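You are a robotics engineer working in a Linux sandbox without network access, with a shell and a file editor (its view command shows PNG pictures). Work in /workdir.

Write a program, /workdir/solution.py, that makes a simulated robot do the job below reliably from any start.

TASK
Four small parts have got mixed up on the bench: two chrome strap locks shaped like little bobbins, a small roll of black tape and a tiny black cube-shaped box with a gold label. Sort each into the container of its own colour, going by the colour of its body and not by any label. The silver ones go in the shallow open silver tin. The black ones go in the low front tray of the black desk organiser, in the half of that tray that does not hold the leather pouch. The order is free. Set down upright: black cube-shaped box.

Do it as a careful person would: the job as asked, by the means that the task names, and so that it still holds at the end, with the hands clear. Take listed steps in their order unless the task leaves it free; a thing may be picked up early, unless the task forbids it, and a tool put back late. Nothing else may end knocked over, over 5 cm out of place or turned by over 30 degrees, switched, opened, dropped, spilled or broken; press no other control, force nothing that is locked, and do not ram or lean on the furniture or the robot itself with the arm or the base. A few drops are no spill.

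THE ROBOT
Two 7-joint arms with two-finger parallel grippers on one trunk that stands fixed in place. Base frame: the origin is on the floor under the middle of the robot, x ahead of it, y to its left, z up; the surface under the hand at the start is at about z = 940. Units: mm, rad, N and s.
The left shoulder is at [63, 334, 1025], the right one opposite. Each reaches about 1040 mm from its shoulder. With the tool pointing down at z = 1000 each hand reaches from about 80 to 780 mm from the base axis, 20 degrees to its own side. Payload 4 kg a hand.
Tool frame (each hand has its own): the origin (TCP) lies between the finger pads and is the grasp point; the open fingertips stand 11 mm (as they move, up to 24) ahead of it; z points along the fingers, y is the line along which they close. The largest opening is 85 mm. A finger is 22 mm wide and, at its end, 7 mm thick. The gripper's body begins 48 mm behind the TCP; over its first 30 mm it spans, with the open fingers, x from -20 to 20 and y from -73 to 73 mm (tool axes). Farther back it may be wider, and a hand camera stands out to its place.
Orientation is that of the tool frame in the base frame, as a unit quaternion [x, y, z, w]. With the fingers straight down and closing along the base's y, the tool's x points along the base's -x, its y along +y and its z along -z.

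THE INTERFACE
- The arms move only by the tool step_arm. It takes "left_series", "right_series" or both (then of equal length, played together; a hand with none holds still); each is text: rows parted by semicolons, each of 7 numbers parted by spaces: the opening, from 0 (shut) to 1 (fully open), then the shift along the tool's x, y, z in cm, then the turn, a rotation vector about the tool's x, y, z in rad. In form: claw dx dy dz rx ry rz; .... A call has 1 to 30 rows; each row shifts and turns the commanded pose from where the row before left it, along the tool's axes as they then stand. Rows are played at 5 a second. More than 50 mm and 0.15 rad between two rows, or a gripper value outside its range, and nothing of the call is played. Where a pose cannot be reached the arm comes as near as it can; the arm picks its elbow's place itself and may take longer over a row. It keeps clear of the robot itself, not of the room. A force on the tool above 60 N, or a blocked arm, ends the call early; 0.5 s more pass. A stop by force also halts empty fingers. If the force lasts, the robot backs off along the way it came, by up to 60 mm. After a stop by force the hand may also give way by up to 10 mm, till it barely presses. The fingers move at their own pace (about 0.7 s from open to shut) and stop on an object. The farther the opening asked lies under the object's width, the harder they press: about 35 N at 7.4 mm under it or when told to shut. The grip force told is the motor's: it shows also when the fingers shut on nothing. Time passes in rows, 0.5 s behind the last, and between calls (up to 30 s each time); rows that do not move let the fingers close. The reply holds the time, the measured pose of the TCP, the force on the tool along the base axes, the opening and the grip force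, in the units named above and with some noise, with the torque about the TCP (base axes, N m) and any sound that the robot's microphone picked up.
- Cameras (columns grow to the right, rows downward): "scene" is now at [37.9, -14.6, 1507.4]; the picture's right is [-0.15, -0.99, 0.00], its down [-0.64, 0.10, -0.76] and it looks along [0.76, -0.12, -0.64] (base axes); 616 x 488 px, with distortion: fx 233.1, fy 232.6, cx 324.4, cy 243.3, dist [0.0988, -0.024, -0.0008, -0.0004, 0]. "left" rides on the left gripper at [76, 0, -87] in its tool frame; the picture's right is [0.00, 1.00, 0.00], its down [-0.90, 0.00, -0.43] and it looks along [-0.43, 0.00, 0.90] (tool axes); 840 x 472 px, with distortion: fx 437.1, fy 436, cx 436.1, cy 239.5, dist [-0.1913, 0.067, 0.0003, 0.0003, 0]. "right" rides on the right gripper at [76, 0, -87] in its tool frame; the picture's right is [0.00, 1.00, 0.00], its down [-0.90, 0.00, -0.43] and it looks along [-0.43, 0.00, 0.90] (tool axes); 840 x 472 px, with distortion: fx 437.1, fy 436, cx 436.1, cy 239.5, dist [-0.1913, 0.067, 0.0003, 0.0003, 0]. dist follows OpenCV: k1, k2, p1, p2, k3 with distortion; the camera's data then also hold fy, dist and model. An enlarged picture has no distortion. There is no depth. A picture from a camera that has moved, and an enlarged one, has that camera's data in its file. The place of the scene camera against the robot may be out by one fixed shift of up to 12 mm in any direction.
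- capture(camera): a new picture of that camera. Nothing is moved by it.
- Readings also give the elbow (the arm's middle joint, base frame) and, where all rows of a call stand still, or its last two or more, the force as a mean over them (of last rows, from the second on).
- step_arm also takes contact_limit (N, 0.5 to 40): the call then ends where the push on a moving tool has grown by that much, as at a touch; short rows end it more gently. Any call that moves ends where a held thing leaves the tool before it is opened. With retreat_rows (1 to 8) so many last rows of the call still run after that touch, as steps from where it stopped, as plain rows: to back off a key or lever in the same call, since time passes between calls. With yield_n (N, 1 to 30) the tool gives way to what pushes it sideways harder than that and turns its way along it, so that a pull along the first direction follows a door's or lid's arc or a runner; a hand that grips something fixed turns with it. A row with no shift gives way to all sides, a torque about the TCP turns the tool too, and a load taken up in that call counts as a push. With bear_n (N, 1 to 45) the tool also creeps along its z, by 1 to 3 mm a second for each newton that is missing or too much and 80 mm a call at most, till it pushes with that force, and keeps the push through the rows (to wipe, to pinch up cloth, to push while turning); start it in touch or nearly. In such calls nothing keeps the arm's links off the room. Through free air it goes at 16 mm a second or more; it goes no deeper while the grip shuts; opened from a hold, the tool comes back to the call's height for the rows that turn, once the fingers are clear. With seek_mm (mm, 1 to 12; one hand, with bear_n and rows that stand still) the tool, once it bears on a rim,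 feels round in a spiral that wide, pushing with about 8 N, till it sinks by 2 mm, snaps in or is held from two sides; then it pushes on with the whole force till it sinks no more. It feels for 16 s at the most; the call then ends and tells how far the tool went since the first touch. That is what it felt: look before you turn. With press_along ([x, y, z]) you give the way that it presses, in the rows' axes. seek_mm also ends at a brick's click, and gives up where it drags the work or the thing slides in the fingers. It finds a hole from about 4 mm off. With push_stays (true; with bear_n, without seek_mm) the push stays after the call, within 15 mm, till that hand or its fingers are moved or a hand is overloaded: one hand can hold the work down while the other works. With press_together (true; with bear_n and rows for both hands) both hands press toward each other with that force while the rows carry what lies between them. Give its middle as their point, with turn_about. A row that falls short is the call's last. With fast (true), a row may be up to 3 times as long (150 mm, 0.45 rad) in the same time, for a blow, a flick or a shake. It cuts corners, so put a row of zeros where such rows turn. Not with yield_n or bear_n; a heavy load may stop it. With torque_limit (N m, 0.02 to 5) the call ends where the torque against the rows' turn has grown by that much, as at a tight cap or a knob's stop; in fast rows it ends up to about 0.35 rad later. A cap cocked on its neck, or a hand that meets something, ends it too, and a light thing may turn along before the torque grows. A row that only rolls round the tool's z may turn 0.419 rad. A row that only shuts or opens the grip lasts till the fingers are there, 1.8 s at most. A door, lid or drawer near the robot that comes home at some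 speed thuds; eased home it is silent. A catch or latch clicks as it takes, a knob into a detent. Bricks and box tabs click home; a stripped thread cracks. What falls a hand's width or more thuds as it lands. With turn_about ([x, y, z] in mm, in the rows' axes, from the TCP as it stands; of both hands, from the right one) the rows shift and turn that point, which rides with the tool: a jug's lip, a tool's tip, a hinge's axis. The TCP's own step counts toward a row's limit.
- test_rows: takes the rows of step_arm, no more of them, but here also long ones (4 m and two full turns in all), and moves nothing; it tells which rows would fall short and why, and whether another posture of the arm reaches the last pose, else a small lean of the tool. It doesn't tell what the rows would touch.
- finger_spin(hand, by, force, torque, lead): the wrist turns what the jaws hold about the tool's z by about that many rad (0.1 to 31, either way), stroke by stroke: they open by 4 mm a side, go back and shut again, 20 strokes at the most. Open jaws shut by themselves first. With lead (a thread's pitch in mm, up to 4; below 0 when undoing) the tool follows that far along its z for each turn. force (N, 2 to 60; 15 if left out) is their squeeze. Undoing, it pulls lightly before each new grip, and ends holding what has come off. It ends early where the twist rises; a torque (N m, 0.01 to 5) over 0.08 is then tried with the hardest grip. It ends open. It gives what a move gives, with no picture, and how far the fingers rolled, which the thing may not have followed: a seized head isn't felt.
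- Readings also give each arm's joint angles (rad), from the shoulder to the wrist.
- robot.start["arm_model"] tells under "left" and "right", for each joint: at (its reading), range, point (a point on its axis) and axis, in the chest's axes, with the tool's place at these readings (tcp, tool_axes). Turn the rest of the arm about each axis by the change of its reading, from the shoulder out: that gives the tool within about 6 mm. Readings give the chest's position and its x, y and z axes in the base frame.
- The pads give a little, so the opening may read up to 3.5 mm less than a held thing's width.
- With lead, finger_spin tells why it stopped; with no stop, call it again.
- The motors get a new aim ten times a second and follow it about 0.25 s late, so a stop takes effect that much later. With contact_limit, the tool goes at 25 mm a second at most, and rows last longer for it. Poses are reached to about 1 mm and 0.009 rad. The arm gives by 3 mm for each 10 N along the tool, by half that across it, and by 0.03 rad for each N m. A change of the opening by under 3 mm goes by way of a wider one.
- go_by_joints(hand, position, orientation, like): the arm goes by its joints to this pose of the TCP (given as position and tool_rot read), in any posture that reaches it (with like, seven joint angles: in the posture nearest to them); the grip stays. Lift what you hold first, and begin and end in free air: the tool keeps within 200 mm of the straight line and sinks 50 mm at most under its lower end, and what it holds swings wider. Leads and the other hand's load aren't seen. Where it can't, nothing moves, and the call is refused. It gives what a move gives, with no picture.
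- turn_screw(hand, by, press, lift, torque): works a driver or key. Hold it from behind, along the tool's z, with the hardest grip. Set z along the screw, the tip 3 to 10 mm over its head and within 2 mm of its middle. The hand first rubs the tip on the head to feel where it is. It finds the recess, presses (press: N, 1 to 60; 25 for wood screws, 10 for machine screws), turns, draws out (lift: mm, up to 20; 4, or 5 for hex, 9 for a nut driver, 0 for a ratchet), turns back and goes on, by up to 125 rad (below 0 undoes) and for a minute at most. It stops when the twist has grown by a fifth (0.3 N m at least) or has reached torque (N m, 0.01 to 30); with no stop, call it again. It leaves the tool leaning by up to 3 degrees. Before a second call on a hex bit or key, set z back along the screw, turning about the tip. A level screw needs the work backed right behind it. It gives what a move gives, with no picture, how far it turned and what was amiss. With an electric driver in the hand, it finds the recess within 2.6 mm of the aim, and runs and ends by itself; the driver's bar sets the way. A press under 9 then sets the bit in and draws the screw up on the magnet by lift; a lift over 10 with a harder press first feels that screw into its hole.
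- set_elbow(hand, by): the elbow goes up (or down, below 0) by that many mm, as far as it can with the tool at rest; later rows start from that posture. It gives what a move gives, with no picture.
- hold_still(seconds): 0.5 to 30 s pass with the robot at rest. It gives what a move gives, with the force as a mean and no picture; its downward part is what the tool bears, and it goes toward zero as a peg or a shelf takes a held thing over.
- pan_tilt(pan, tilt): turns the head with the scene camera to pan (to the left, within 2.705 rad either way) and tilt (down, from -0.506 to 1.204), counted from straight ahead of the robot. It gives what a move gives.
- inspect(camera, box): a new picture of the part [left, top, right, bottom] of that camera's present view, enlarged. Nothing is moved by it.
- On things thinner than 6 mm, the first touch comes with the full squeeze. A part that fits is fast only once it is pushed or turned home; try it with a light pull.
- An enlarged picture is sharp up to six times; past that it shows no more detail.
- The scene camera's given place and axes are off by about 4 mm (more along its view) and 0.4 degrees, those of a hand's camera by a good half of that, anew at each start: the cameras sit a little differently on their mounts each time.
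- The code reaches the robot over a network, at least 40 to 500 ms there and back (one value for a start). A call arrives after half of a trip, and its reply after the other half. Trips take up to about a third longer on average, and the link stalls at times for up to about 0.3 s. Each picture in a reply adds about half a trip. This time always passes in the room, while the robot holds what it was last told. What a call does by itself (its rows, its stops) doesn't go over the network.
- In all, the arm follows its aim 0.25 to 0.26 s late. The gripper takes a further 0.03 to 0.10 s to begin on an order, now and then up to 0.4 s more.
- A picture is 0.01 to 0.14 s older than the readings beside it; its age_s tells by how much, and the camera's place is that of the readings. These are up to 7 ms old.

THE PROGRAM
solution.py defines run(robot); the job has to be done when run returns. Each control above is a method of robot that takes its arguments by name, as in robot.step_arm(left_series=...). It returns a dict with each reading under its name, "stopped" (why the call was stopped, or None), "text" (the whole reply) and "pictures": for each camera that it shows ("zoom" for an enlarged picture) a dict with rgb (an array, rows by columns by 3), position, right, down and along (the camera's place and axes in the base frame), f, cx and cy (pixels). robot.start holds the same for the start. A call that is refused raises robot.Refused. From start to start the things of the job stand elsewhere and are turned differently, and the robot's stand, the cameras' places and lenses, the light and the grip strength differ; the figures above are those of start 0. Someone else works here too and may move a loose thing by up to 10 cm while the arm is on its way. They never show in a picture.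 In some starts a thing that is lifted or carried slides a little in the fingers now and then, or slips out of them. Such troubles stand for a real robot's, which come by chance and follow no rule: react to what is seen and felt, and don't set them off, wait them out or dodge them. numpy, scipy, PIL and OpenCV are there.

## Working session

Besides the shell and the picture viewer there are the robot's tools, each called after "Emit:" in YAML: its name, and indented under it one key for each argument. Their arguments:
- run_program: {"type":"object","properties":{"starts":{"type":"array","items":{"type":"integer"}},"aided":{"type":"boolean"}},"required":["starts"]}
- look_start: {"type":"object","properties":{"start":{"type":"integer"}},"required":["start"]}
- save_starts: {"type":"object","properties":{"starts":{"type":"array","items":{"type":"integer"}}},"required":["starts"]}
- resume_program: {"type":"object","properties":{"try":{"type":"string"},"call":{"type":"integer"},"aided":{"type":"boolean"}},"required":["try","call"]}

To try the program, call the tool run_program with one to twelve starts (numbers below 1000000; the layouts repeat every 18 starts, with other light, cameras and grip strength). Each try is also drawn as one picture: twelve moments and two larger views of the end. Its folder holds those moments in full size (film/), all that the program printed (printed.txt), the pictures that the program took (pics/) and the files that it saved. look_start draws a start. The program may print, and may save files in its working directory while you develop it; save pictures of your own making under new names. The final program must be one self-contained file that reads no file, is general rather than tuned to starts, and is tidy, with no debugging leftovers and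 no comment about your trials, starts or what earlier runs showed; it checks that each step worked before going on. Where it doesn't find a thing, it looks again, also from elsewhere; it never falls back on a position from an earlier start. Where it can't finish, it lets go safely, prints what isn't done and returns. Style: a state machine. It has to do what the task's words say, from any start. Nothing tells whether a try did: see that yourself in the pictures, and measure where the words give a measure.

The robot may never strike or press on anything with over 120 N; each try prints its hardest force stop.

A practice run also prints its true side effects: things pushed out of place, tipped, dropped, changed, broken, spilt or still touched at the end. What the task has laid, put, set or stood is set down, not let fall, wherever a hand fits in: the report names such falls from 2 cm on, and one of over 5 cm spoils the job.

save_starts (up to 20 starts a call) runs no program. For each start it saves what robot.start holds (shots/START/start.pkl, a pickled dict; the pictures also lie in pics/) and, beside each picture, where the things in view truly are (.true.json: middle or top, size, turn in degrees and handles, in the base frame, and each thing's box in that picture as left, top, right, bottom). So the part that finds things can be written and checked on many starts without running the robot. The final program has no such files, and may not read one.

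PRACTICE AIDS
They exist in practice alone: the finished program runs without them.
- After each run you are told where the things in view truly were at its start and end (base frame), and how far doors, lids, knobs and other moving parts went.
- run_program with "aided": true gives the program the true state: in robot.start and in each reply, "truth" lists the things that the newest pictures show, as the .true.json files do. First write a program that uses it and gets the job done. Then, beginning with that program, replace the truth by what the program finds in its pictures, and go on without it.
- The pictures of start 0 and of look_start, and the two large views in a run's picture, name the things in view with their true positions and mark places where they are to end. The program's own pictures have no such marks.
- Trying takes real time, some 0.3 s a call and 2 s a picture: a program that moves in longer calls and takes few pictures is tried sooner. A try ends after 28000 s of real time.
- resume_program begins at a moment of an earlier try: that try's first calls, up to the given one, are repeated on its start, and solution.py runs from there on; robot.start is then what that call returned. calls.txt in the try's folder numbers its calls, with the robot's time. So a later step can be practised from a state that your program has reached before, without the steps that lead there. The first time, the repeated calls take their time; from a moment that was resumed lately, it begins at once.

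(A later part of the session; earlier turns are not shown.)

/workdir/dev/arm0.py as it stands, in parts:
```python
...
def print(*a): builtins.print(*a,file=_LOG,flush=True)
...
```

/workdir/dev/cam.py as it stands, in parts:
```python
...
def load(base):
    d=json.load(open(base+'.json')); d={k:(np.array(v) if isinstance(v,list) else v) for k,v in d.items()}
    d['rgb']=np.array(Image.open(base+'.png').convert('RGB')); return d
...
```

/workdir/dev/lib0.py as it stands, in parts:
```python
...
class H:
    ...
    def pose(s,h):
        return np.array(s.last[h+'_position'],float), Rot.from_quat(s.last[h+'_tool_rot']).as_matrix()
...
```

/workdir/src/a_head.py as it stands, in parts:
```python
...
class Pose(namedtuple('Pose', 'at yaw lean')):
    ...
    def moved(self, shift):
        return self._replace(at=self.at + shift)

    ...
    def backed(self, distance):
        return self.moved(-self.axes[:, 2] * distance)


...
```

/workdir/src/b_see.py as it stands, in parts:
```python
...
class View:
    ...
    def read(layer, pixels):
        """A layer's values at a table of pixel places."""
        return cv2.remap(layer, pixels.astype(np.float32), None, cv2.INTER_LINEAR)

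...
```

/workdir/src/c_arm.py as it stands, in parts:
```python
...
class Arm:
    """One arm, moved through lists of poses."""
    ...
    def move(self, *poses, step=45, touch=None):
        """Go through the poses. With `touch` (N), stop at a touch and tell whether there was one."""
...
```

```bash
cd /workdir; cat src/e_job.py; cat dev/trace.py dev/mk.sh dev/sub.py; ls runs
```

```text
# ---------------------------------------------------------------- the job

class State(Enum):
    CHOOSE = auto()
    FIND_TRAY = auto()
    SURVEY = auto()
    APPROACH = auto()
    GRASP = auto()
    CARRY = auto()
    CHECK_TIN = auto()
    SET_DOWN = auto()
    VERIFY = auto()
    SEARCH = auto()
    RECOVER = auto()
    FINISH = auto()


class Job:
    """The state machine. Each state is the method of that name, and returns the next state."""

    MOST_TRIES, MOST_SETBACKS = 8, 20
    LEFT_REST = pose_at(480, 330, 1220, 15, 15)
    RIGHT_READY, RIGHT_REST = pose_at(420, -300, 1150, -15, 0), pose_at(250, -680, 1170, -85, 0)
    TRAY_AREA = np.array([750, 300, BENCH]), 260
    TRAY_LOOKOUTS = (LEFT_REST, pose_at(480, 230, 1200, 10, 25), pose_at(500, 420, 1200, 30, 25))
    BENCH_AREA = np.array([520, -180, BENCH]), 400
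    BENCH_LOOKOUTS = ((pose_at(270, -230, 1170, 0, -8), pose_at(420, -200, 1200, 0, 0),
                       pose_at(560, -150, 1180, 0, 5), pose_at(640, -170, 1150, 0, 17)),
                      (pose_at(530, -40, 1170, -30, 12), pose_at(400, -60, 1160, -70, 0),
                       pose_at(260, -80, 1160, -70, 0), pose_at(330, -360, 1160, -45, 0),
                       pose_at(520, -340, 1180, -15, 8)))

    def __init__(self, robot):
        self.robot = robot
        self.left = Arm(robot, 'left', self.LEFT_REST, self.LEFT_REST)
        self.right = Arm(robot, 'right', self.RIGHT_READY, self.RIGHT_REST)
        self.arm = self.left
        self.scene = Scene(self.left, self.right)
        self.tray_lookouts, self.bench_lookouts = list(self.TRAY_LOOKOUTS), list(self.BENCH_LOOKOUTS)
        self.survey_views = []
        self.part = self.transfer = None
        self.loaded = False
        self.looks = []

    def run(self):
        state, setbacks = State.CHOOSE, 0
        while state is not State.FINISH:
            try:
                state = getattr(self, state.name.lower())()
            except (Setback, self.robot.Refused) as setback:
                print(f'Setback in {state.name}: {setback}')
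                setbacks += 1
                state = State.RECOVER if setbacks < self.MOST_SETBACKS else State.FINISH
        self.finish()

    # States

    def choose(self):
        """Look for what is still unknown; then plan a transfer for the next part."""
        scene = self.scene
        self.part, self.transfer, self.looks = None, None, []
        if not scene.tray and self.tray_lookouts:
            return State.FIND_TRAY
        if not scene.complete and self.bench_lookouts:
            return State.SURVEY
        for part in scene.parts:
            container = scene.tin if part.goal == TIN else scene.tray
            if container and part.find and not part.done and part.tries < self.MOST_TRIES:
                part.tries += 1
                self.part, self.transfer = part, scene.plan(part)
                if self.transfer:
                    return State.APPROACH
        return State.FINISH

    def find_tray(self):
        """Find the organiser from afar, then measure it and see which half holds the pouch."""
        self.arm = self.left
        self.left.swing(self.tray_lookouts.pop(0))
        finds = search(self.look(), FRONT_TRAY, *self.TRAY_AREA)
        if finds and finds[0].good:
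            self.left.move(Pose(finds[0].place([-36, -30, 160]), finds[0].yaw, rad(15)))
            view = self.look()
            tray = refine(view, finds[0])
            above = [tray.place(block(np.arange(15, 56, 2), side * np.arange(60, 140, 2), [65])) for side in (-1, 1)]
            right, left = (np.percentile(view.read(view.tone, view.project(points)[None]), 97) for points in above)
            if tray.good and abs(left - right) > 0.6:
                self.scene.tray, self.scene.free_side = tray, np.sign(right - left)
        self.left.park()
        return State.CHOOSE

    def survey(self):
        """Photograph the bench from a row of places, and find the tin and the parts."""
        first, *rest = self.bench_lookouts.pop(0)
        self.engage(self.right).swing(first)
        self.survey_views.append(self.look())
        for pose in rest:
            self.right.move(pose)
            self.survey_views.append(self.look())
        self.scene.take_stock(self.survey_views, *self.BENCH_AREA)
        return State.CHOOSE

    def approach(self):
        """Come down to the part in steps, and set the aim right by a look at each."""
        arm, part = self.engage(self.transfer.arm), self.part
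        arm.travel(self.transfer.grasp.backed(HOVER), part.find.shape.grip.opening)
        for step in range(4):
            find = fit_near(self.look(), part.find.shape, part.find.at)
            if not find.good:
                print(f'The {part.kind} is not where it was seen.')
                self.transfer = None
                self.plan_search(part.find.at)
                return State.SEARCH
            shift = apart(find.at, part.find.at)
            part.find, self.transfer = find, self.transfer.aimed_at(find)
            if step and shift < 5:
                return State.GRASP
            arm.move(self.transfer.grasp.backed(NEAR), step=20)
        raise Setback(f'the place of the {part.kind} stays unsure')

    def grasp(self):
        """Close the fingers on the part, check its width and lift it."""
        arm, transfer = self.arm, self.transfer
        least, most = transfer.source.shape.grip.widths
        if arm.move(transfer.grasp.backed(NEAR), transfer.grasp, step=5, touch=6):
            if np.linalg.norm(arm.pose.at - transfer.grasp.at) > 8:
                raise Setback('the fingers met something')
            arm.move(arm.pose.backed(3))
        arm.grip(least - 7)
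        if not (arm.holds and least <= arm.width <= most):
            arm.grip(transfer.source.shape.grip.opening)
            raise Setback(f'the fingers missed the {self.part.kind}')
        self.transfer, self.loaded, arm.trail = transfer.gripped_at(arm.pose.at), True, []
        arm.move(transfer.lifted, step=15)
        self.check_hold()
        return State.CARRY

    def carry(self):
        route = self.scene.route(self.transfer, self.arm.pose, self.scene.room(self.part))
        if not route:
            raise Setback('there is no way within reach')
        self.arm.move(*route, step=30)
        self.check_hold()
        return State.CHECK_TIN if self.transfer.goal == TIN else State.SET_DOWN

    def check_tin(self):
        """See on the way down that the tin is still there, and follow it if it has been moved."""
        for pose in (self.transfer.gate, None):
            if refine(self.look(), self.scene.tin).score < 0.4 and self.relocate_tin():
                self.transfer = self.scene.replan(self.part, self.transfer)
                return State.CARRY
            if pose:
                self.arm.move(pose, step=15)
        return State.SET_DOWN

    def set_down(self):
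        """Lower the part till it rests, a little to the side if it meets a rim, and let go."""
        arm, transfer = self.arm, self.transfer
        for nudge in ((0, 0, 0), (4, 0, 0), (-4, 0, 0), (0, 6, 0), (0, -6, 0)):
            shift = turned(transfer.release.yaw) @ nudge
            gate = transfer.gate.moved(shift)
            if self.lower(gate, transfer.release.moved(shift)):
                self.part.find = transfer.target
                self.let_go(gate)
                return State.VERIFY
            arm.move(gate._replace(at=np.r_[arm.pose.at[:2], gate.at[2]]), step=15)
        raise Setback(f'the {self.part.kind} finds no place to rest')

    def verify(self):
        """See that the part is in its container. On the bench, the next approach looks at it."""
        arm, part, transfer = self.arm, self.part, self.transfer
        if transfer.goal is None:
            return State.CHOOSE
        arm.opening = arm.FULL_OPENING
        arm.move(arm.drawn_back(transfer.gate, transfer.gate.at[2] + 45), step=20)
        if self.delivered(self.look()):
            return State.CHOOSE
        print(f'The {part.kind} does not show in the {part.goal}.')
        self.transfer = None
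        self.plan_search(part.find.at)
        return State.SEARCH

    def search(self):
        """Take the next of the looks for a lost part."""
        if not self.looks:
            self.part.tries = self.MOST_TRIES
            return State.CHOOSE
        return State.CHOOSE if self.looks.pop(0)() else State.SEARCH

    def recover(self):
        """Put back what the hand holds, get the hand clear, and look for the part that it was after."""
        arm, transfer = self.arm, self.transfer
        arm.grip(arm.opening)
        if transfer:
            way = [pose.at for pose in reversed(arm.trail)] if self.loaded else []
            if self.loaded and not arm.holds:
                self.plan_search(*way, self.part.find.at)
            else:
                self.scene.failed_grasps.append((transfer.arm, transfer.grasp))
                self.plan_search(self.part.find.at, *way)
            self.put_back()
            self.transfer = None
        arm.move(arm.drawn_back(arm.pose), step=30)
        arm.grip(arm.FULL_OPENING)
        arm.swing(arm.ready)
        return State.SEARCH if self.looks else State.CHOOSE

    def finish(self):
        """Let go safely, take the hands clear and tell what is not done."""
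        for step in (self.put_back, self.arm.park):
            try:
                step()
            except (Setback, self.robot.Refused) as setback:
                print(f'Setback in {State.FINISH.name}: {setback}')
        for part in self.scene.parts:
            if not part.done:
                print(f'Not done: the {part.kind} was not seen in the {part.goal}.')
        if all(part.done for part in self.scene.parts):
            print('All four parts are in their containers.')

    # Steps that the states share

    def engage(self, arm):
        """Work with this arm, with the other one out of its way."""
        self.arm = self.right if arm is self.left else self.left
        self.arm.park()
        self.arm = arm
        return arm

    def look(self):
        view = self.arm.look()
        self.scene.map.add(view)
        return view

    def views_of(self, point):
        """Views of a point of the bench from one side after another."""
        arm = next((arm for arm in (self.arm, self.right, self.left) if arm.vantages(point)), self.arm)
        for pose in arm.vantages(point):
            self.engage(arm).travel(pose)
            yield self.look()

    def plan_search(self, *places):
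        """Line up the looks for a lost part: round these places, in its container, then all over."""
        leads = []
        for back, place in product((0, -90), places):
            lead = np.array([place[0] + back, place[1], BENCH])
            if all(apart(lead, other) > 80 for other in leads):
                leads.append(lead)
        self.looks = [partial(self.look_round, lead) for lead in leads] + [self.look_in_container]
        self.looks += [partial(self.look_from, pose) for row in self.BENCH_LOOKOUTS for pose in row]

    def look_round(self, point):
        return any(self.recognise(view, point, 140) for view in islice(self.views_of(point), 1))

    def look_in_container(self):
        return any(map(self.delivered, self.views_of(self.scene.container_middle(self.part))))

    def look_from(self, pose):
        self.engage(self.right).travel(pose)
        return self.recognise(self.look(), *self.BENCH_AREA)

    def recognise(self, view, centre, half):
        """Whether a view shows the lost part; close looks from several sides settle it and its stance."""
        part, shapes = self.part, ON_BENCH[self.part.kind]
        finds = [find for shape in shapes for find in search(view, shape, centre, half)]
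        for candidate in self.scene.likely(part, finds)[:2]:
            views = list(self.views_of(candidate.at))
            fits = [confirmed(views, fit_near(each, shape, candidate.at)) for each in views for shape in shapes]
            for find in self.scene.likely(part, fits)[:1]:
                part.find = find
                return True
        return False

    def delivered(self, view):
        if self.part.goal == TIN:
            tin = fit_near(view, OPEN_TIN, self.scene.tin.at)
            if not tin.good:
                tin = next((find for find in search(view, OPEN_TIN, self.scene.tin.at, 140) if find.good), None)
            if not tin:
                return False
            self.scene.move_tin(tin)
        return self.scene.tick_off(self.part, view)

    def relocate_tin(self):
        """Find the tin from higher up, and tell whether it has been moved."""
        arm, old = self.arm, self.scene.tin
        above = arm.drawn_back(arm.pose)
        for offset in ((0, 0, 0), (-90, 0, 0), (-40, -70, 0), (-40, 70, 0)):
            if arm.reaches(above.moved(offset), swivel=True):
                arm.move(above.moved(offset), step=30)
                self.check_hold()
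                for tin in search(self.look(), OPEN_TIN, old.at, 140)[:1]:
                    if tin.good:
                        self.scene.move_tin(tin)
                        return apart(tin.at, old.at) > 6 or abs(wrap(tin.yaw - old.yaw, np.pi)) > 0.15
        raise Setback('the tin is not to be seen')

    def check_hold(self):
        if not self.arm.holds:
            raise Setback(f'the {self.part.kind} has slipped out')

    def lower(self, gate, rest):
        """Lower the held part from `gate`, and tell whether it came to rest where it should."""
        touched = (self.arm.move(gate, rest.raised(14), step=5, touch=4)
                   or self.arm.move(rest.raised(-12), step=2, touch=3))
        self.check_hold()
        return touched and self.arm.pose.at[2] < rest.at[2] + 13

    def let_go(self, above):
        self.arm.grip(self.arm.width + 9)
        if self.arm.holds:
            raise Setback('the fingers have not let go')
        self.loaded = False
        self.arm.move(above, step=15)

    def put_back(self):
        """Take a held part back the way it came and set it down; failing that, set it down on the spot."""
        arm = self.arm
        if self.loaded and arm.holds:
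            grasp = self.transfer.grasp
            way = [pose for pose in reversed(arm.trail) if pose.at[2] > grasp.at[2] + NEAR]
            try:
                arm.move(*way, grasp.backed(NEAR), step=30)
                self.lower(grasp.backed(NEAR), grasp)
            except Setback:
                if arm.holds:
                    arm.move(arm.pose.raised(grasp.at[2] - 10 - arm.pose.at[2]), step=3, touch=3)
            self.let_go(arm.pose.backed(NEAR))
        self.loaded = False


def run(robot):
    Job(robot).run()


# ======== development trace (not part of the final program)
import builtins as _b, time as _t
_LOG = open('log.txt', 'w')
def _log(*a): _b.print(*a, file=_LOG, flush=True)
def print(*a): _log('>>', *a); _b.print(*a)
def _p(p): return f'{np.round(p.at).astype(int)} y{np.degrees(p.yaw):.0f} l{np.degrees(p.lean):.0f}'
def _f(f): return f and f'{f.shape.kind}{"(lying)" * f.shape.lying} {f.score:.2f} {np.round(f.at, 1)} {np.degrees(f.yaw):.0f}'
_n = [0]
_read0 = Arm._read
def _read(s, reply, y):
    _read0(s, reply, y); s.reply = reply
Arm._read = _read
def _wrap_arm(name):
    f = getattr(Arm, name)
    def g(s, *a, **k):
        try:
            r = f(s, *a, **k); return r
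        finally:
            R = s.reply
            goal = _p(a[-1]) if a and isinstance(a[-1], Pose) else a
            _log(f"    {name} {s.side} t={R['time']} goal {goal} at {_p(s.pose)} w {s.width} g {R[s.side + '_gripper_force']} F {R[s.side + '_contact_force']} q {np.round(R[s.side + '_joint angles'], 2)} {(R.get('stopped') or '')[:90]}")
    setattr(Arm, name, g)
for _name in ('move', 'swing', 'grip'): _wrap_arm(_name)
_look0 = Arm.look
_POSES = []
def _look(s):
    import json
    _n[0] += 1; _POSES.append([list(s.pose.at), s.pose.yaw, s.pose.lean, s.width, bool(s.holds)]); json.dump(_POSES, open('poses.json', 'w'))
    _log(f'    look #{_n[0]}'); return _look0(s)
Arm.look = _look
def _wrap_state(name):
    f = getattr(Job, name)
    def g(s):
        _log(name.upper()); t0 = _t.process_time()
        r = f(s)
        sc = s.scene
        if name == 'verify' or name == 'search' and r is State.CHOOSE: _log('  ->', _f(s.part.find), s.part.done, 'tin', _f(sc.tin))
        if name == 'survey': _log('  tin', _f(sc.tin), '|', ' | '.join(f'{_f(p.find)} {p.done}' for p in sc.parts), f'cpu {_t.process_time() - t0:.0f}')
        if name == 'find_tray': _log('  tray', _f(sc.tray), sc.free_side)
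        if name in ('choose', 'approach', 'check_tin') and s.transfer: T = s.transfer; _log('  ', T.arm.side, T.goal, _f(T.source), 'grasp', _p(T.grasp), 'release', _p(T.release))
        return r
    setattr(Job, name, g)
for _s in State: _wrap_state(_s.name.lower())
#!/bin/bash
cd /workdir; cat src/*.py "$@" > solution.py; python3 -c "import ast;ast.parse(open('solution.py').read())" && wc -l solution.py
def sub(fn,*pairs):
    fn='/workdir/src/'+fn; s=open(fn).read()
    for a,b in pairs:
        assert s.count(a)==1,(fn,a,s.count(a))
        s=s.replace(a,b)
    open(fn,'w').write(s)
002_start1
003_start0
004_start0
005_start0
006_start1
006_start2
006_start3
006_start4
006_start5
006_start6
006_start7
006_start8
006_start9
007_start10
007_start11
007_start12
007_start13
007_start14
007_start15
007_start16
007_start17
007_start21
007_start22
008_start0
008_start13
008_start3
009_start0
009_start12
010_start1
010_start2
010_start3
010_start4
010_start5
010_start6
010_start7
010_start8
```

```bash
cd /workdir; ls runs/010_start3 runs/010_start3/pics | head -80; cut -c1-220 runs/010_start3/log.txt | sed -n '/box/,$p' | tail -70
```

```text
runs/010_start3:
calls.txt
film
film.png
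log.txt
pics
poses.json
printed.txt
solution.py

runs/010_start3/pics:
000_left.json
000_left.png
000_right.json
000_right.png
000_scene.json
000_scene.png
002_left.json
002_left.png
005_left.json
005_left.png
009_right.json
009_right.png
011_right.json
011_right.png
013_right.json
013_right.png
015_right.json
015_right.png
019_right.json
019_right.png
021_right.json
021_right.png
028_right.json
028_right.png
030_right.json
030_right.png
037_right.json
037_right.png
040_right.json
040_right.png
042_right.json
042_right.png
048_right.json
048_right.png
050_right.json
050_right.png
058_right.json
058_right.png
063_left.json
063_left.png
066_left.json
066_left.png
078_left.json
078_left.png
081_left.json
081_left.png
083_left.json
083_left.png
107_left.json
107_left.png
109_left.json
109_left.png
111_left.json
111_left.png
113_left.json
113_left.png
116_left.json
116_left.png
120_right.json
120_right.png
123_right.json
123_right.png
125_right.json
125_right.png
127_right.json
127_right.png
130_right.json
130_right.png
132_right.json
    move left t=150.3 goal [757 185 982] y-0 l22 at [756 186 984] y-0 l22 w 31.9 g 27.0 F [0.5, 0.2, 0.6] q [ 0.1   0.78 -0.32  1.    0.39  1.03  2.71] 
    move left t=151.9 goal [ 756  186 1050] y-0 l22 at [ 754  185 1054] y-0 l22 w 31.9 g 26.6 F [-0.1, -0.5, 0.7] q [ 0.12  0.76 -0.34  0.81  0.37  1.24  2.76] 
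    move left t=154.8 goal [ 761  185 1008] y-0 l22 at [ 762  185 1008] y-0 l22 w 31.9 g 26.7 F [0.4, 0.3, 0.9] q [ 0.11  0.79 -0.34  0.9   0.39  1.13  2.74] 
    move left t=157.9 goal [761 185 982] y-0 l22 at [760 185 984] y-0 l22 w 31.9 g 26.6 F [-0.2, 0.6, 0.5] q [ 0.1   0.79 -0.33  0.98  0.4   1.04  2.71] 
    move left t=159.6 goal [ 760  185 1050] y-0 l22 at [ 761  183 1050] y-0 l22 w 31.9 g 26.3 F [0.5, 0.5, -0.8] q [ 0.12  0.78 -0.35  0.78  0.38  1.25  2.76] 
    move left t=162.3 goal [ 753  185 1008] y-0 l22 at [ 753  185 1009] y-0 l22 w 31.9 g 26.9 F [-0.8, 0.2, -0.2] q [ 0.1   0.77 -0.35  0.94  0.39  1.11  2.72] 
    move left t=165.7 goal [753 185 982] y-0 l22 at [754 186 983] y-0 l22 w 31.9 g 26.7 F [-0.5, 0.0, 0.3] q [ 0.09  0.78 -0.34  1.    0.4   1.04  2.7 ] 
    move left t=167.3 goal [ 754  186 1050] y-0 l22 at [ 752  184 1051] y-0 l22 w 31.9 g 25.9 F [-0.1, 0.3, -0.2] q [ 0.11  0.76 -0.36  0.83  0.39  1.23  2.75] 
    move left t=170.1 goal [ 757  191 1008] y-0 l22 at [ 758  191 1010] y0 l22 w 31.9 g 26.8 F [0.1, -0.1, -0.6] q [ 0.09  0.77 -0.35  0.94  0.4   1.1   2.73] 
    move left t=173.9 goal [757 191 982] y-0 l22 at [757 192 985] y-0 l22 w 31.9 g 26.8 F [0.5, 0.3, 1.1] q [ 0.09  0.78 -0.32  1.    0.38  1.03  2.72] stopped in row 14 (left hand): the force on the tool changed by as m
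    grip left t=174.9 goal (40.9,) at [757 191 985] y-0 l22 w 40.8 g 0.1 F [0.2, -0.1, 0.6] q [ 0.09  0.78 -0.32  1.    0.38  1.03  2.72] 
    move left t=176.5 goal [ 757  191 1050] y-0 l22 at [ 758  190 1051] y-0 l22 w 40.8 g 0.0 F [0.4, 0.6, 0.2] q [ 0.11  0.77 -0.33  0.8   0.36  1.24  2.77] 
VERIFY
    move left t=177.7 goal [ 738  185 1097] y-0 l22 at [ 740  184 1097] y-0 l22 w 84.9 g 0.1 F [0.3, -0.3, -0.4] q [ 0.13  0.72 -0.34  0.74  0.36  1.35  2.78] 
    look #22
>> The box does not show in the organiser.
  -> box 0.74 [766.2 185.3 948. ] -0 False tin tin 0.81 [641.8 -95.  940. ] -11
SEARCH
    move left t=179.2 goal [ 704  182 1110] y3 l20 at [ 706  182 1109] y3 l20 w 84.9 g 0.1 F [-0.1, -0.4, -0.1] q [ 0.14  0.66 -0.33  0.8   0.35  1.39  2.7 ] 
    look #23
SEARCH
    move left t=181.5 goal [ 646  185 1110] y1 l10 at [ 646  182 1108] y1 l10 w 84.9 g 0.1 F [0.9, 0.2, 0.5] q [ 0.13  0.64 -0.37  0.81  0.29  1.57  2.73] 
    look #24
SEARCH
    move left t=184.1 goal [ 704  208 1110] y5 l20 at [ 702  205 1107] y5 l20 w 84.9 g 0.0 F [-0.7, 0.2, 0.1] q [ 0.1   0.64 -0.34  0.86  0.35  1.36  2.69] 
    look #25
    move left t=186.7 goal [ 696  144 1110] y45 l30 at [ 696  143 1110] y45 l30 w 84.9 g 0.0 F [0.0, -0.1, 0.2] q [ 0.49  0.78 -0.06  0.62  0.55  1.6   1.88] 
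    look #26
SEARCH
    move left t=189.4 goal [ 480  330 1220] y15 l15 at [ 479  334 1221] y15 l15 w 84.9 g 0.2 F [0.2, -1.5, 0.6] q [-0.11  0.1  -0.18  1.23  0.09  1.57  2.83] 
    swing right t=193.1 goal [ 420 -300 1150] y-15 l0 at [ 420 -300 1150] y-15 l-0 w 85.3 g 0.0 F [-0.4, -0.1, -0.1] q [ 0.07  0.11 -0.01  1.4  -0.    1.62  2.8 ] 
    move right t=194.9 goal [ 270 -230 1170] y0 l-8 at [ 268 -230 1170] y-0 l-8 w 85.3 g 0.0 F [-0.2, 0.0, 0.1] q [ 0.2  -0.1  -0.15  1.56 -0.06  1.81  2.78] 
    look #27
SEARCH
    move right t=198.7 goal [ 420 -200 1200] y0 l0 at [ 422 -198 1197] y0 l-0 w 85.3 g 0.0 F [-0.3, -0.6, -0.4] q [ 0.23  0.19 -0.16  1.16  0.04  1.79  2.76] 
    look #28
    move right t=205.3 goal [ 427  102 1110] y35 l0 at [ 423  103 1109] y35 l-0 w 85.3 g 0.1 F [-0.5, 0.4, -0.4] q [ 0.76  0.68 -0.33  0.71  0.21  1.78  2.78] 
    look #29
    move right t=207.8 goal [ 427  102 1110] y-5 l0 at [ 427  104 1110] y-5 l0 w 85.3 g 0.1 F [-0.4, -0.7, -0.1] q [ 0.79  0.68 -0.22  0.69  0.14  1.78  2.12] 
    look #30
    move right t=210.3 goal [ 427  102 1110] y-45 l0 at [ 428  101 1111] y-45 l0 w 85.3 g 0.1 F [-1.1, 0.2, 0.1] q [ 0.82  0.67 -0.11  0.7   0.07  1.78  1.47] 
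    look #31
SEARCH
    move right t=213.5 goal [ 560 -150 1180] y0 l5 at [ 563 -152 1178] y-0 l5 w 85.3 g 0.1 F [0.1, 0.0, 0.4] q [ 0.27  0.53 -0.2   0.73  0.14  1.8   2.74] 
    look #32
SEARCH
    move right t=218.2 goal [ 640 -170 1150] y0 l17 at [ 641 -170 1147] y-0 l17 w 85.3 g 0.0 F [0.2, -0.3, -0.5] q [ 0.22  0.52 -0.19  0.89  0.2   1.46  2.77] 
    look #33
SEARCH
    move right t=222.9 goal [ 530  -40 1170] y-30 l12 at [ 528  -42 1171] y-30 l12 w 85.3 g 0.0 F [0.2, 0.9, -0.2] q [ 0.62  0.56 -0.1   0.72  0.26  1.78  1.98] 
    look #34
SEARCH
    move right t=229.1 goal [ 400  -60 1160] y-70 l0 at [ 397  -60 1158] y-70 l0 w 85.3 g 0.1 F [0.8, 0.3, 0.2] q [ 0.64  0.3  -0.05  1.15  0.02  1.7   1.24] 
    look #35
SEARCH
    move right t=233.2 goal [ 260  -80 1160] y-70 l0 at [ 257  -79 1160] y-70 l0 w 85.3 g 0.0 F [0.0, -0.5, -0.2] q [ 0.76  0.02 -0.15  1.48  0.    1.65  1.01] 
    look #36
SEARCH
    move right t=238.0 goal [ 330 -360 1160] y-45 l0 at [ 332 -360 1158] y-45 l-0 w 85.3 g 0.1 F [0.0, 0.1, 0.2] q [ 0.48 -0.13  0.51  1.6   0.06  1.65  2.38] 
    look #37
SEARCH
    move right t=242.1 goal [ 520 -340 1180] y-15 l8 at [ 521 -338 1176] y-15 l8 w 85.3 g 0.1 F [-0.8, 0.2, 0.4] q [ 0.4   0.28  0.58  1.16 -0.13  1.61  3.02] 
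    look #38
SEARCH
  -> box 0.74 [766.2 185.3 948. ] -0 False tin tin 0.81 [641.8 -95.  940. ] -11
CHOOSE
FINISH
    move right t=246.8 goal [ 420 -300 1150] y-15 l0 at [ 422 -300 1149] y-15 l0 w 85.3 g 0.1 F [0.3, 0.6, -0.1] q [ 0.52  0.12  0.5   1.42 -0.05  1.62  2.87] 
    swing right t=251.7 goal [ 250 -680 1170] y-85 l0 at [ 250 -680 1170] y-85 l-0 w 85.3 g 0.0 F [-0.6, -0.6, -0.5] q [-1.07  0.21  0.01  1.23 -0.    1.71  2.74] 
>> Not done: the box was not seen in the organiser.
```

```bash
cd /workdir; grep -n "GRASP" -A 22 runs/010_start8/log.txt | tail -45 | cut -c1-220; cat runs/010_start3/calls.txt | cut -c1-150 | tail -70
```

```text
87-    move left t=112.1 goal [ 185 -184  967] y0 l14 at [ 187 -185  969] y-0 l14 w 76.2 g 0.0 F [-0.4, 0.1, 0.2] q [ 1.09  0.66 -0.67  1.36  0.66  1.33  1.29] 
88-    grip left t=113.5 goal (38,) at [ 188 -185  969] y0 l14 w 49.2 g 31.7 F [-0.4, -0.2, 0.3] q [ 1.09  0.65 -0.67  1.36  0.66  1.32  1.29] 
89-    move left t=115.2 goal [ 171 -184 1025] y0 l14 at [ 173 -185 1026] y-0 l14 w 49.2 g 31.6 F [-0.1, -0.2, -1.2] q [ 1.13  0.61 -0.69  1.24  0.62  1.47  1.33] 
90-CARRY
91-    move left t=121.3 goal [ 656  286 1031] y0 l14 at [ 655  287 1033] y-0 l14 w 49.2 g 31.9 F [-0.3, -0.4, -0.9] q [-0.3   0.63 -0.73  1.21  0.5   1.22  2.74] 
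92-SET_DOWN
93-    move left t=126.5 goal [717 286 989] y0 l14 at [720 284 990] y-0 l14 w 49.2 g 31.5 F [-0.2, -0.4, -0.9] q [-0.2   0.81 -0.67  1.    0.56  1.24  2.77] 
94-    move left t=128.9 goal [717 286 963] y0 l14 at [720 285 980] y-0 l14 w 49.2 g 31.4 F [-0.5, 0.1, 0.2] q [-0.21  0.81 -0.67  1.02  0.56  1.22  2.77] stopped in row 8 (left hand): the force on the tool changed by as
95-    grip left t=130.2 goal (58.2,) at [720 285 980] y-0 l14 w 58.3 g 0.1 F [0.3, -0.8, 0.2] q [-0.21  0.81 -0.67  1.02  0.56  1.22  2.77] 
96-    move left t=132.0 goal [ 717  286 1031] y0 l14 at [ 717  286 1031] y-0 l14 w 58.3 g 0.1 F [-0.1, -0.2, 0.0] q [-0.2   0.78 -0.68  0.91  0.54  1.34  2.81] 
97-VERIFY
98-    move left t=133.4 goal [ 705  286 1080] y0 l14 at [ 706  285 1080] y-0 l14 w 85.3 g 0.0 F [-0.4, 0.6, -0.1] q [-0.18  0.74 -0.69  0.82  0.52  1.46  2.83] 
99-    look #19
100-  -> roll of tape 0.78 [719.6 284.8 948. ] 0 True tin tin 0.81 [570. -40. 940.] -90
101-CHOOSE
102-   left organiser box 0.77 [ 420.6 -219.6  940. ] 0 grasp [ 413 -220  986] y0 l18 release [708 235 994] y0 l18
103-APPROACH
104-    move left t=138.7 goal [ 390 -220 1057] y0 l18 at [ 389 -218 1058] y0 l18 w 58.3 g 0.0 F [0.1, 0.3, -0.2] q [ 0.95  0.8  -0.62  0.78  0.74  1.6   1.78] 
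105-    look #20
106-    move left t=140.8 goal [ 406 -220 1015] y0 l18 at [ 407 -218 1012] y0 l18 w 58.3 g 0.2 F [-0.6, -0.5, -0.3] q [ 0.91  0.83 -0.61  0.87  0.75  1.48  1.75] 
107-    look #21
108-   left organiser box 0.81 [ 423.6 -219.2  940. ] 0 grasp [ 416 -219  986] y0 l18 release [708 235 994] y0 l18
109:GRASP
110-    move left t=143.9 goal [ 416 -219  986] y0 l18 at [ 416 -218  986] y0 l18 w 58.3 g 0.0 F [0.2, 0.5, 0.5] q [ 0.89  0.85 -0.61  0.92  0.75  1.42  1.74] 
111-    grip left t=145.4 goal (21,) at [ 415 -219  986] y0 l18 w 32.2 g 31.1 F [0.1, 0.4, -0.3] q [ 0.89  0.85 -0.61  0.92  0.75  1.42  1.74] 
112-    move left t=147.2 goal [ 397 -219 1044] y0 l18 at [ 397 -219 1043] y0 l18 w 32.2 g 30.7 F [0.5, 0.4, 0.0] q [ 0.94  0.81 -0.61  0.8   0.73  1.56  1.78] 
113-CARRY
114-    move left t=152.3 goal [ 647  235 1050] y0 l18 at [ 646  234 1051] y-0 l18 w 32.2 g 30.0 F [0.7, 0.4, -0.8] q [-0.23  0.58 -0.77  1.25  0.55  1.18  2.6 ] 
115-SET_DOWN
116-    move left t=157.6 goal [ 707  235 1008] y0 l18 at [ 709  234 1008] y0 l18 w 32.2 g 29.9 F [-0.5, 0.7, -1.0] q [-0.16  0.74 -0.71  1.1   0.61  1.18  2.63] 
117-    move left t=161.2 goal [707 235 982] y0 l18 at [707 234 983] y0 l18 w 32.2 g 30.1 F [-0.5, -1.1, -0.2] q [-0.16  0.76 -0.7   1.16  0.63  1.11  2.61] 
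118-    move left t=163.1 goal [ 707  234 1050] y0 l18 at [ 709  233 1051] y0 l18 w 32.2 g 29.8 F [0.6, 0.1, 0.6] q [-0.14  0.72 -0.72  0.99  0.59  1.29  2.68] 
119-    move left t=165.9 goal [ 711  235 1008] y0 l18 at [ 710  235 1008] y0 l18 w 32.2 g 29.5 F [-0.5, 0.2, -0.5] q [-0.16  0.75 -0.73  1.09  0.63  1.18  2.63] 
120-    move left t=169.9 goal [711 235 982] y0 l18 at [712 234 985] y-0 l18 w 32.2 g 29.6 F [-0.4, -0.9, -0.3] q [-0.16  0.77 -0.72  1.13  0.64  1.13  2.61] stopped in row 14 (left hand): the force on the tool changed b
121-    grip left t=171.1 goal (41.2,) at [712 234 985] y-0 l18 w 41.5 g 0.0 F [0.5, -0.2, -0.1] q [-0.16  0.77 -0.72  1.13  0.64  1.13  2.61] 
122-    move left t=173.0 goal [ 711  235 1050] y0 l18 at [ 711  233 1050] y-0 l18 w 41.5 g 0.0 F [-0.2, -0.5, 0.8] q [-0.14  0.74 -0.73  0.97  0.61  1.3   2.68] 
123-VERIFY
124-    move left t=174.6 goal [ 692  235 1098] y0 l18 at [ 691  235 1098] y0 l18 w 84.9 g 0.0 F [-0.2, 0.3, -0.9] q [-0.14  0.67 -0.75  0.93  0.57  1.39  2.69] 
125-    look #22
126->> The box does not show in the organiser.
127-  -> box 0.77 [715.6 235.  948. ] 0 False tin tin 0.81 [570. -40. 940.] -90
128-SEARCH
129-    move left t=177.2 goal [ 686  232 1110] y6 l10 at [ 685  232 1108] y6 l10 w 84.9 g 0.1 F [-0.3, -0.4, -0.6] q [-0.02  0.78 -0.7   0.62  0.56  1.68  2.67] 
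130-    look #23
131-SEARCH
53 104.6 s capture
54 106.8 s step_arm
55 108.0 s step_arm
56 109.5 s step_arm
57 115.3 s step_arm
58 120.3 s step_arm
59 122.7 s step_arm
60 123.6 s step_arm
61 125.0 s step_arm
62 126.2 s step_arm
63 126.3 s capture
64 130.6 s step_arm
65 130.7 s capture
66 132.2 s step_arm
67 132.3 s capture
68 134.5 s step_arm
69 135.7 s step_arm
70 137.5 s step_arm
71 142.1 s step_arm
72 147.1 s step_arm
73 150.3 s step_arm
74 151.9 s step_arm
75 154.8 s step_arm
76 157.9 s step_arm
77 159.6 s step_arm
78 162.3 s step_arm
79 165.7 s step_arm
80 167.3 s step_arm
81 170.1 s step_arm
82 173.9 s step_arm
83 174.9 s step_arm
84 176.5 s step_arm
85 177.7 s step_arm
86 177.8 s capture
87 179.2 s step_arm
88 179.3 s capture
89 181.5 s step_arm
90 181.6 s capture
91 184.1 s step_arm
92 184.2 s capture
93 186.7 s step_arm
94 186.8 s capture
95 189.4 s step_arm
96 193.1 s go_by_joints
97 194.9 s step_arm
98 195.0 s capture
99 198.7 s step_arm
100 198.8 s capture
101 205.3 s step_arm
102 205.4 s capture
103 207.8 s step_arm
104 207.9 s capture
105 210.3 s step_arm
106 210.4 s capture
107 213.5 s step_arm
108 213.6 s capture
109 218.2 s step_arm
110 218.3 s capture
111 222.9 s step_arm
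112 223.0 s capture
113 229.1 s step_arm
114 229.2 s capture
115 233.2 s step_arm
116 233.3 s capture
117 238.0 s step_arm
118 238.1 s capture
119 242.1 s step_arm
120 242.2 s capture
121 246.8 s step_arm
122 251.7 s go_by_joints
```

```bash
cd /workdir; python3 - <<'E'
import json,glob
for f in sorted(glob.glob('shots/3/pics/*.true.json'))[:3]:
    d=json.load(open(f))
    it = d if isinstance(d,list) else d.get('things',d)
    for t in it:
        if 'shim' in json.dumps(t): print(f,t)
E
cat dev/drop.py | head -80; cat dev/arm0.py | head -120
```

```text
shots/3/pics/000_left.true.json {'name': 'black shim box', 'centre': [470.0, -270.0, 959.0], 'size': [32.0, 32.0, 38.0], 'yaw': 0.0, 'tilt': 0, 'foot_top_z': [940.0, 978.0], 'box': [59, 148, 134, 199]}
shots/3/pics/000_right.true.json {'name': 'black shim box', 'centre': [470.0, -270.0, 959.0], 'size': [32.0, 32.0, 38.0], 'yaw': 0.0, 'tilt': 0, 'foot_top_z': [940.0, 978.0], 'box': [581, 177, 646, 236]}
shots/3/pics/000_scene.true.json {'name': 'black shim box', 'centre': [470.0, -270.0, 959.0], 'size': [32.0, 32.0, 38.0], 'yaw': 0.0, 'tilt': 0, 'foot_top_z': [940.0, 978.0], 'box': [369, 249, 386, 266]}
LOG=[]
def run(robot):
    try: run2(robot)
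    finally: json.dump(LOG,open('truthlog.json','w'))
def run2(robot):
    L,R=Arm(robot,'left'),Arm(robot,'right')
    rng=np.random.default_rng(int(abs(robot.start['right_position'][0])*10))
    def snap(a,tag):
        r=robot.capture(camera=a.side if a else 'scene'); LOG.append(dict(tag=tag,truth=r['truth'],pose=a and [list(a.pose.at),a.pose.yaw,a.pose.lean,a.width])); return r['truth']
    def grasp_pose(c,tipz,width,yaw,lean,fwd=0):
        p=Pose(np.array([c[0],c[1],tipz+11*np.sin(abs(lean))]),yaw,lean)
        return p._replace(at=p.at+fwd*np.array([np.cos(yaw),np.sin(yaw),0])).backed(tip_ahead(width))
    L.jump(P(480,330,1220,15,15)); R.jump(P(330,-230,1200,0,-8))
    T=snap(R,'s0'); R.move(P(420,-200,1200,0,0)); T=T+snap(R,'s1')
    where={}
    for t in T:
        if t['name'] in('black shim box','roll of black tape','chrome strap lock'): where.setdefault(t['name'],t)
    for name,tip,width,op,n in (('black shim box',20,32,58,5),('roll of black tape',4,50,76,3),('chrome strap lock',9,12,40,2)):
        t=where[name]
        for k in range(n):
            lean=rad(18 if width>20 else 5)
            yaw=rad(wrap(t['yaw'],90)) if width==32 else 0.
            g=grasp_pose(t['centre'],940+tip,width,yaw,lean)
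            R.opening=op; R.move(R.pose._replace(at=np.r_[R.pose.at[:2],1090]),g.backed(105),g.backed(30)); R.move(g,step=5,contact_limit=6); R.grip(max(0,width-10))
            h=rng.choice([50,60,72]); sp=rng.choice([18,30]); g=g.raised(h); R.move(g,step=15)
            goal=np.array([380,-330]) if width==32 else np.array([330,-170]) if width==50 else np.array([420,-120])
            u=goal-g.at[:2]+rng.normal(0,10,2); u=np.r_[u/np.linalg.norm(u),0]
            a=g._replace(at=g.at+u*sp*2); b=g._replace(at=g.at+u*sp*7)
            rows=R.rows([a],sp); rows2=[(p,[(width+6)/85]+r[1:]) for p,r in R.rows([a,b],sp)[len(rows):]]
            r=robot.step_arm(**R.series(rows+rows2)); R.read(r); R.aim=(R.pose.at,R.axes); R.opening=85
            c=g.at+u*sp*3
            R.move(R.pose.raised(40),P(c[0]-20,c[1],1130,0,0)); T=snap(R,'dropped '+name)
            S=[x for x in T if x['name']==name]
            if not S: print('RESULT lost',name); break
            t=min(S,key=lambda x:np.linalg.norm(np.subtract(x['centre'][:2],c[:2])))
            print('RESULT',name,'h',h,'step',sp,'from',g.at.round(),'to',t['centre'],'tilt',t['tilt'],'yaw',t['yaw'],[(x['centre'],x['tilt']) for x in T if 'lid' in x['name'] and 'box' in x['name']])
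            R.move(grasp_pose(t['centre'],949,30,rad(rng.uniform(-40,10)),lean).backed(75)); snap(R,'hover dropped '+name)
            if t['tilt']>5: break
import json
from collections import namedtuple
import numpy as np
from scipy.spatial.transform import Rotation

import builtins
_LOG=open('log.txt','w')
def print(*a): builtins.print(*a,file=_LOG,flush=True)
BENCH = 940.0
UP = np.array([0., 0., 1.])
rad = np.radians

def wrap(a, period=2*np.pi):
    return (a + period/2) % period - period/2

class Pose(namedtuple('Pose', 'at yaw lean')):
    @property
    def axes(self):
        c, s, cl, sl = np.cos(self.yaw), np.sin(self.yaw), np.cos(self.lean), np.sin(self.lean)
        return np.array([[-c*cl, -s, c*sl], [-s*cl, c, s*sl], [-sl, 0, -cl]])
    def raised(self, mm): return self._replace(at=self.at + UP*mm)
    def backed(self, mm): return self._replace(at=self.at - self.axes[:, 2]*mm)

def P(x, y, z, yaw=0, lean=0): return Pose(np.array([x, y, z], float), rad(yaw), rad(lean))

def tip_ahead(opening):
    return np.sqrt(57.15**2 - (opening/2 - 5.4)**2) - 32.4

class Arm:
    def __init__(s, robot, side):
        s.robot, s.side = robot, side
        s.sign = 1 if side == 'left' else -1
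        m = robot.start['arm_model'][side]; pts = np.array(m['point'])
        s.shoulder = pts[1] + robot.start['chest position']
        s.upper, s.fore, s.hand = (np.linalg.norm(a-b) for a, b in ((pts[3], pts[1]), (pts[5], pts[3]), (np.array(m['tcp']), pts[5])))
        s.opening = 85.; s.pose = Pose(None, 0., 0.)
        s.read(robot.start); s.aim = (s.pose.at, s.axes)
    def read(s, r):
        s.reply = r
        s.axes = Rotation.from_quat(r[s.side+'_tool_rot']).as_matrix()
        yaw = np.arctan2(-s.axes[0, 1], s.axes[1, 1])
        s.pose = Pose(np.array(r[s.side+'_position'], float), s.pose.yaw + wrap(yaw - s.pose.yaw), np.arctan2(-s.axes[2, 0], -s.axes[2, 2]))
        s.width = r[s.side+'_gripper_width']; s.squeeze = r[s.side+'_gripper_force']
        s.force = np.array(r[s.side+'_contact_force'])
        return r['stopped']
    def posture(s, pose):
        ax = pose.axes; d = pose.at - s.hand*ax[:, 2] - s.shoulder; r = np.linalg.norm(d); u = d/r
        a = np.arccos(np.clip((s.upper**2 + r*r - s.fore**2)/(2*s.upper*r), -1, 1))
        up = UP - u*u[2]; up /= np.linalg.norm(up)
        f = d - s.upper*(np.cos(a)*u + np.sin(a)*up); f /= np.linalg.norm(f)
        hinge = np.cross(f, ax[:, 2])
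        tw = np.arctan2(np.cross(ax[:, 1], hinge) @ ax[:, 2], ax[:, 1] @ hinge)
        rough = pose.yaw - np.arctan2(d[1], d[0])
        return r, np.hypot(d[0], d[1]), np.arccos(f @ ax[:, 2]), s.sign*(rough + wrap(tw - rough))
    def joints(s, pose):
        d = pose.at - s.hand*pose.axes[:, 2] - s.shoulder
        r, out, bend, tw = s.posture(pose)
        a = np.arccos(np.clip((s.upper**2 + r*r - s.fore**2)/(2*s.upper*r), -1, 1))
        e = np.arccos(np.clip((r*r - s.upper**2 - s.fore**2)/(2*s.upper*s.fore), -1, 1))
        return np.array([-s.sign*np.arctan2(d[1], d[0]), np.arctan2(out, d[2]) - a, 0, e, 0, bend, np.clip(np.pi - tw, -3.04, 3.04)])
    def jump(s, pose):
        q0=s.reply[s.side+'_joint angles']
        try:
            r = s.robot.go_by_joints(hand=s.side, position=pose.at.tolist(), orientation=Rotation.from_matrix(pose.axes).as_quat().tolist(), like=s.joints(pose).tolist())
        except s.robot.Refused as e:
            print('JUMP REFUSED', e); return s.move(pose)
        s.pose = pose; s.read(r); s.aim = (s.pose.at, s.axes)
        print(f"   JUMP {s.side} t={r['time']} from {np.round(q0,2)} like {np.round(s.joints(pose),2)} got {np.round(r[s.side+'_joint angles'],2)} err {np.round(s.pose.at-pose.at,1)} w {s.width} {r['stopped']}")
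    def reaches(s, pose, twist=10):
        r, out, bend, tw = s.posture(pose)
        return 275 < r < 727 and out > 110 and bend < 2.0 and rad(twist) < tw < rad(330)
    def rows(s, poses, step, turn=0.14):
        at, axes, prev, out = *s.aim, s.pose._replace(at=s.aim[0]), []
        for goal in poses:
            n = int(max(1, np.ceil(np.linalg.norm(goal.at-prev.at)/step), np.ceil(np.hypot(goal.yaw-prev.yaw, goal.lean-prev.lean)/turn)))
            for k in np.arange(1, n+1)/n:
                p = Pose(*(a + (b-a)*k for a, b in zip(prev, goal)))
                out.append((p, [s.opening/85, *(axes.T @ (p.at-at)/10), *Rotation.from_matrix(axes.T @ p.axes).as_rotvec()]))
                at, axes = p.at, p.axes
            prev = goal
        return out
    def series(s, rows): return {s.side+'_series': '; '.join(' '.join(f'{v:.5f}' for v in r) for _, r in rows)}
    def move(s, *poses, step=45, turn=.13, **kw):
        rows = s.rows(poses, step, turn)
        for i in range(0, len(rows), 30):
            part = rows[i:i+30]
            r = s.robot.step_arm(**s.series(part), **kw)
            if not r['stopped']: s.pose = part[-1][0]
            if s.read(r):
                s.aim = (s.pose.at, s.axes); break
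            g = part[-1][0]; k = 1. if np.linalg.norm(s.pose.at-g.at) > 8 else .2
            s.aim = (g.at + k*(s.pose.at-g.at), g.axes @ Rotation.from_rotvec(k*Rotation.from_matrix(g.axes.T @ s.axes).as_rotvec()).as_matrix())
        print(f"   {s.side} t={r['time']} goal {np.round(poses[-1].at,1)} y{np.degrees(poses[-1].yaw):.0f} l{np.degrees(poses[-1].lean):.0f} err {np.round(s.pose.at-poses[-1].at,1)} ang {np.degrees(np.linalg.norm(Rotation.from_matrix(s.axes.T@poses[-1].axes).as_rotvec())):.1f} w {s.width} g {s.squeeze} F {s.force} q {np.round(r[s.side+'_joint angles'],2)} elb {r[s.side+'_elbow'][2]} {r['stopped'] or ''}")
        return r['stopped']
    def test(s, *poses):
        r = s.robot.test_rows(**s.series(s.rows(poses, 400, 0.8)))
        return r['text']
    def grip(s, opening):
        s.opening = float(np.clip(opening, 0, 85))
        r = s.robot.step_arm(**{s.side+'_series': f'{s.opening/85:.4f} 0 0 0 0 0 0'})
        s.read(r); print(f"   {s.side} t={r['time']} grip {opening} w {s.width} g {s.squeeze} F {s.force} {r['stopped'] or ''}")
```

```bash
cd /workdir; python3 - <<'E'
from PIL import Image
ims=[Image.open(f'runs/010_start3/pics/{n}_left.png') for n in ('078','081','083')]
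print([i.size for i in ims])
E
ls runs/010_start3/film; cat runs/010_start3/printed.txt
```

```text
[(840, 472), (840, 472), (840, 472)]
00_0s.png
01_29s.png
02_56s.png
03_74s.png
04_86s.png
05_104s.png
06_123s.png
07_147s.png
08_167s.png
09_199s.png
10_223s.png
11_252s.png
The box does not show in the organiser.
Not done: the box was not seen in the organiser.
```

```bash
cd /workdir; grep -n "" runs/010_start3/log.txt | sed -n '/left organiser box/,$p' | head -14 | cut -c1-200; cat > dev/exp1.py <<'E'

def run(robot):
    import builtins
    L = Arm(robot, 'left', None, None)
    L.opening = 21
    def snap(tag):
        r = robot.capture(camera='left')
        r2 = robot.capture(camera='scene')
        T = {t['name']: t for t in r['truth'] + r2['truth'] if 'shim' in t['name'] and 'nut s' not in t['name'][:0]}
        builtins.print(tag, np.round(r['left_position']), r['left_gripper_width'], r['left_gripper_force'], [(n, t['centre'], t['size'], t['tilt']) for n, t in T.items() if 'box' in n])
    snap('gripped')
    L.move(L.pose.backed(30), step=15); snap('half')
    L.move(L.pose.backed(31), step=15); snap('lifted')
    p = L.pose
    for k in range(1, 5):
        L.move(p.moved(np.array([0, 25 * k, 0])), step=30); snap(f'carry{k}')
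E
sed -i 's/^    snap(.gripped.)/    L.grip(21); snap("gripped")/' dev/exp1.py
python3 - <<'E'
s=open('/workdir/src/c_arm.py').read()
print(s.count('robot.start'))
E
dev/mk.sh dev/exp1.py
```

```text
102:   left organiser box 0.74 [ 467.6 -272.   940. ] -1 grasp [ 459 -272  986] y-1 l22 release [757 185 994] y-0 l22
103:APPROACH
104:    move left t=130.6 goal [ 431 -271 1056] y-1 l22 at [ 429 -272 1056] y-1 l22 w 58.4 g 0.0 F [0.5, -0.2, 0.7] q [ 1.13  0.99 -0.25  0.32  0.57  1.69  2.03] 
105:    look #20
106:    move left t=132.2 goal [ 452 -272 1014] y0 l22 at [ 452 -273 1015] y-0 l22 w 58.4 g 0.0 F [-0.2, -0.8, 0.0] q [ 1.09  1.01 -0.25  0.41  0.57  1.59  1.98] 
107:    look #21
108:   left organiser box 0.84 [ 472.4 -271.2  940. ] 0 grasp [ 463 -271  986] y0 l22 release [757 185 994] y-0 l22
109:GRASP
110:    move left t=134.5 goal [ 463 -271  986] y0 l22 at [ 463 -270  987] y-0 l22 w 58.4 g 0.1 F [-0.5, -0.4, 0.1] q [ 1.06  1.01 -0.25  0.51  0.56  1.5   1.96] 
111:    grip left t=135.7 goal (21,) at [ 463 -271  987] y-0 l22 w 31.9 g 27.4 F [0.2, 0.5, -0.3] q [ 1.07  1.01 -0.25  0.5   0.56  1.5   1.96] 
112:    move left t=137.5 goal [ 440 -271 1044] y0 l22 at [ 441 -270 1044] y-0 l22 w 31.9 g 27.4 F [-0.2, 0.3, -0.5] q [ 1.12  1.   -0.24  0.33  0.56  1.67  2.01] 
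113:CARRY
114:    move left t=142.1 goal [ 697  185 1050] y-0 l22 at [ 695  186 1049] y-0 l22 w 31.9 g 26.7 F [0.8, 0.7, 0.4] q [ 0.08  0.6  -0.37  1.13  0.38  1.09  2.68] 
115:SET_DOWN
3
1240 solution.py
```

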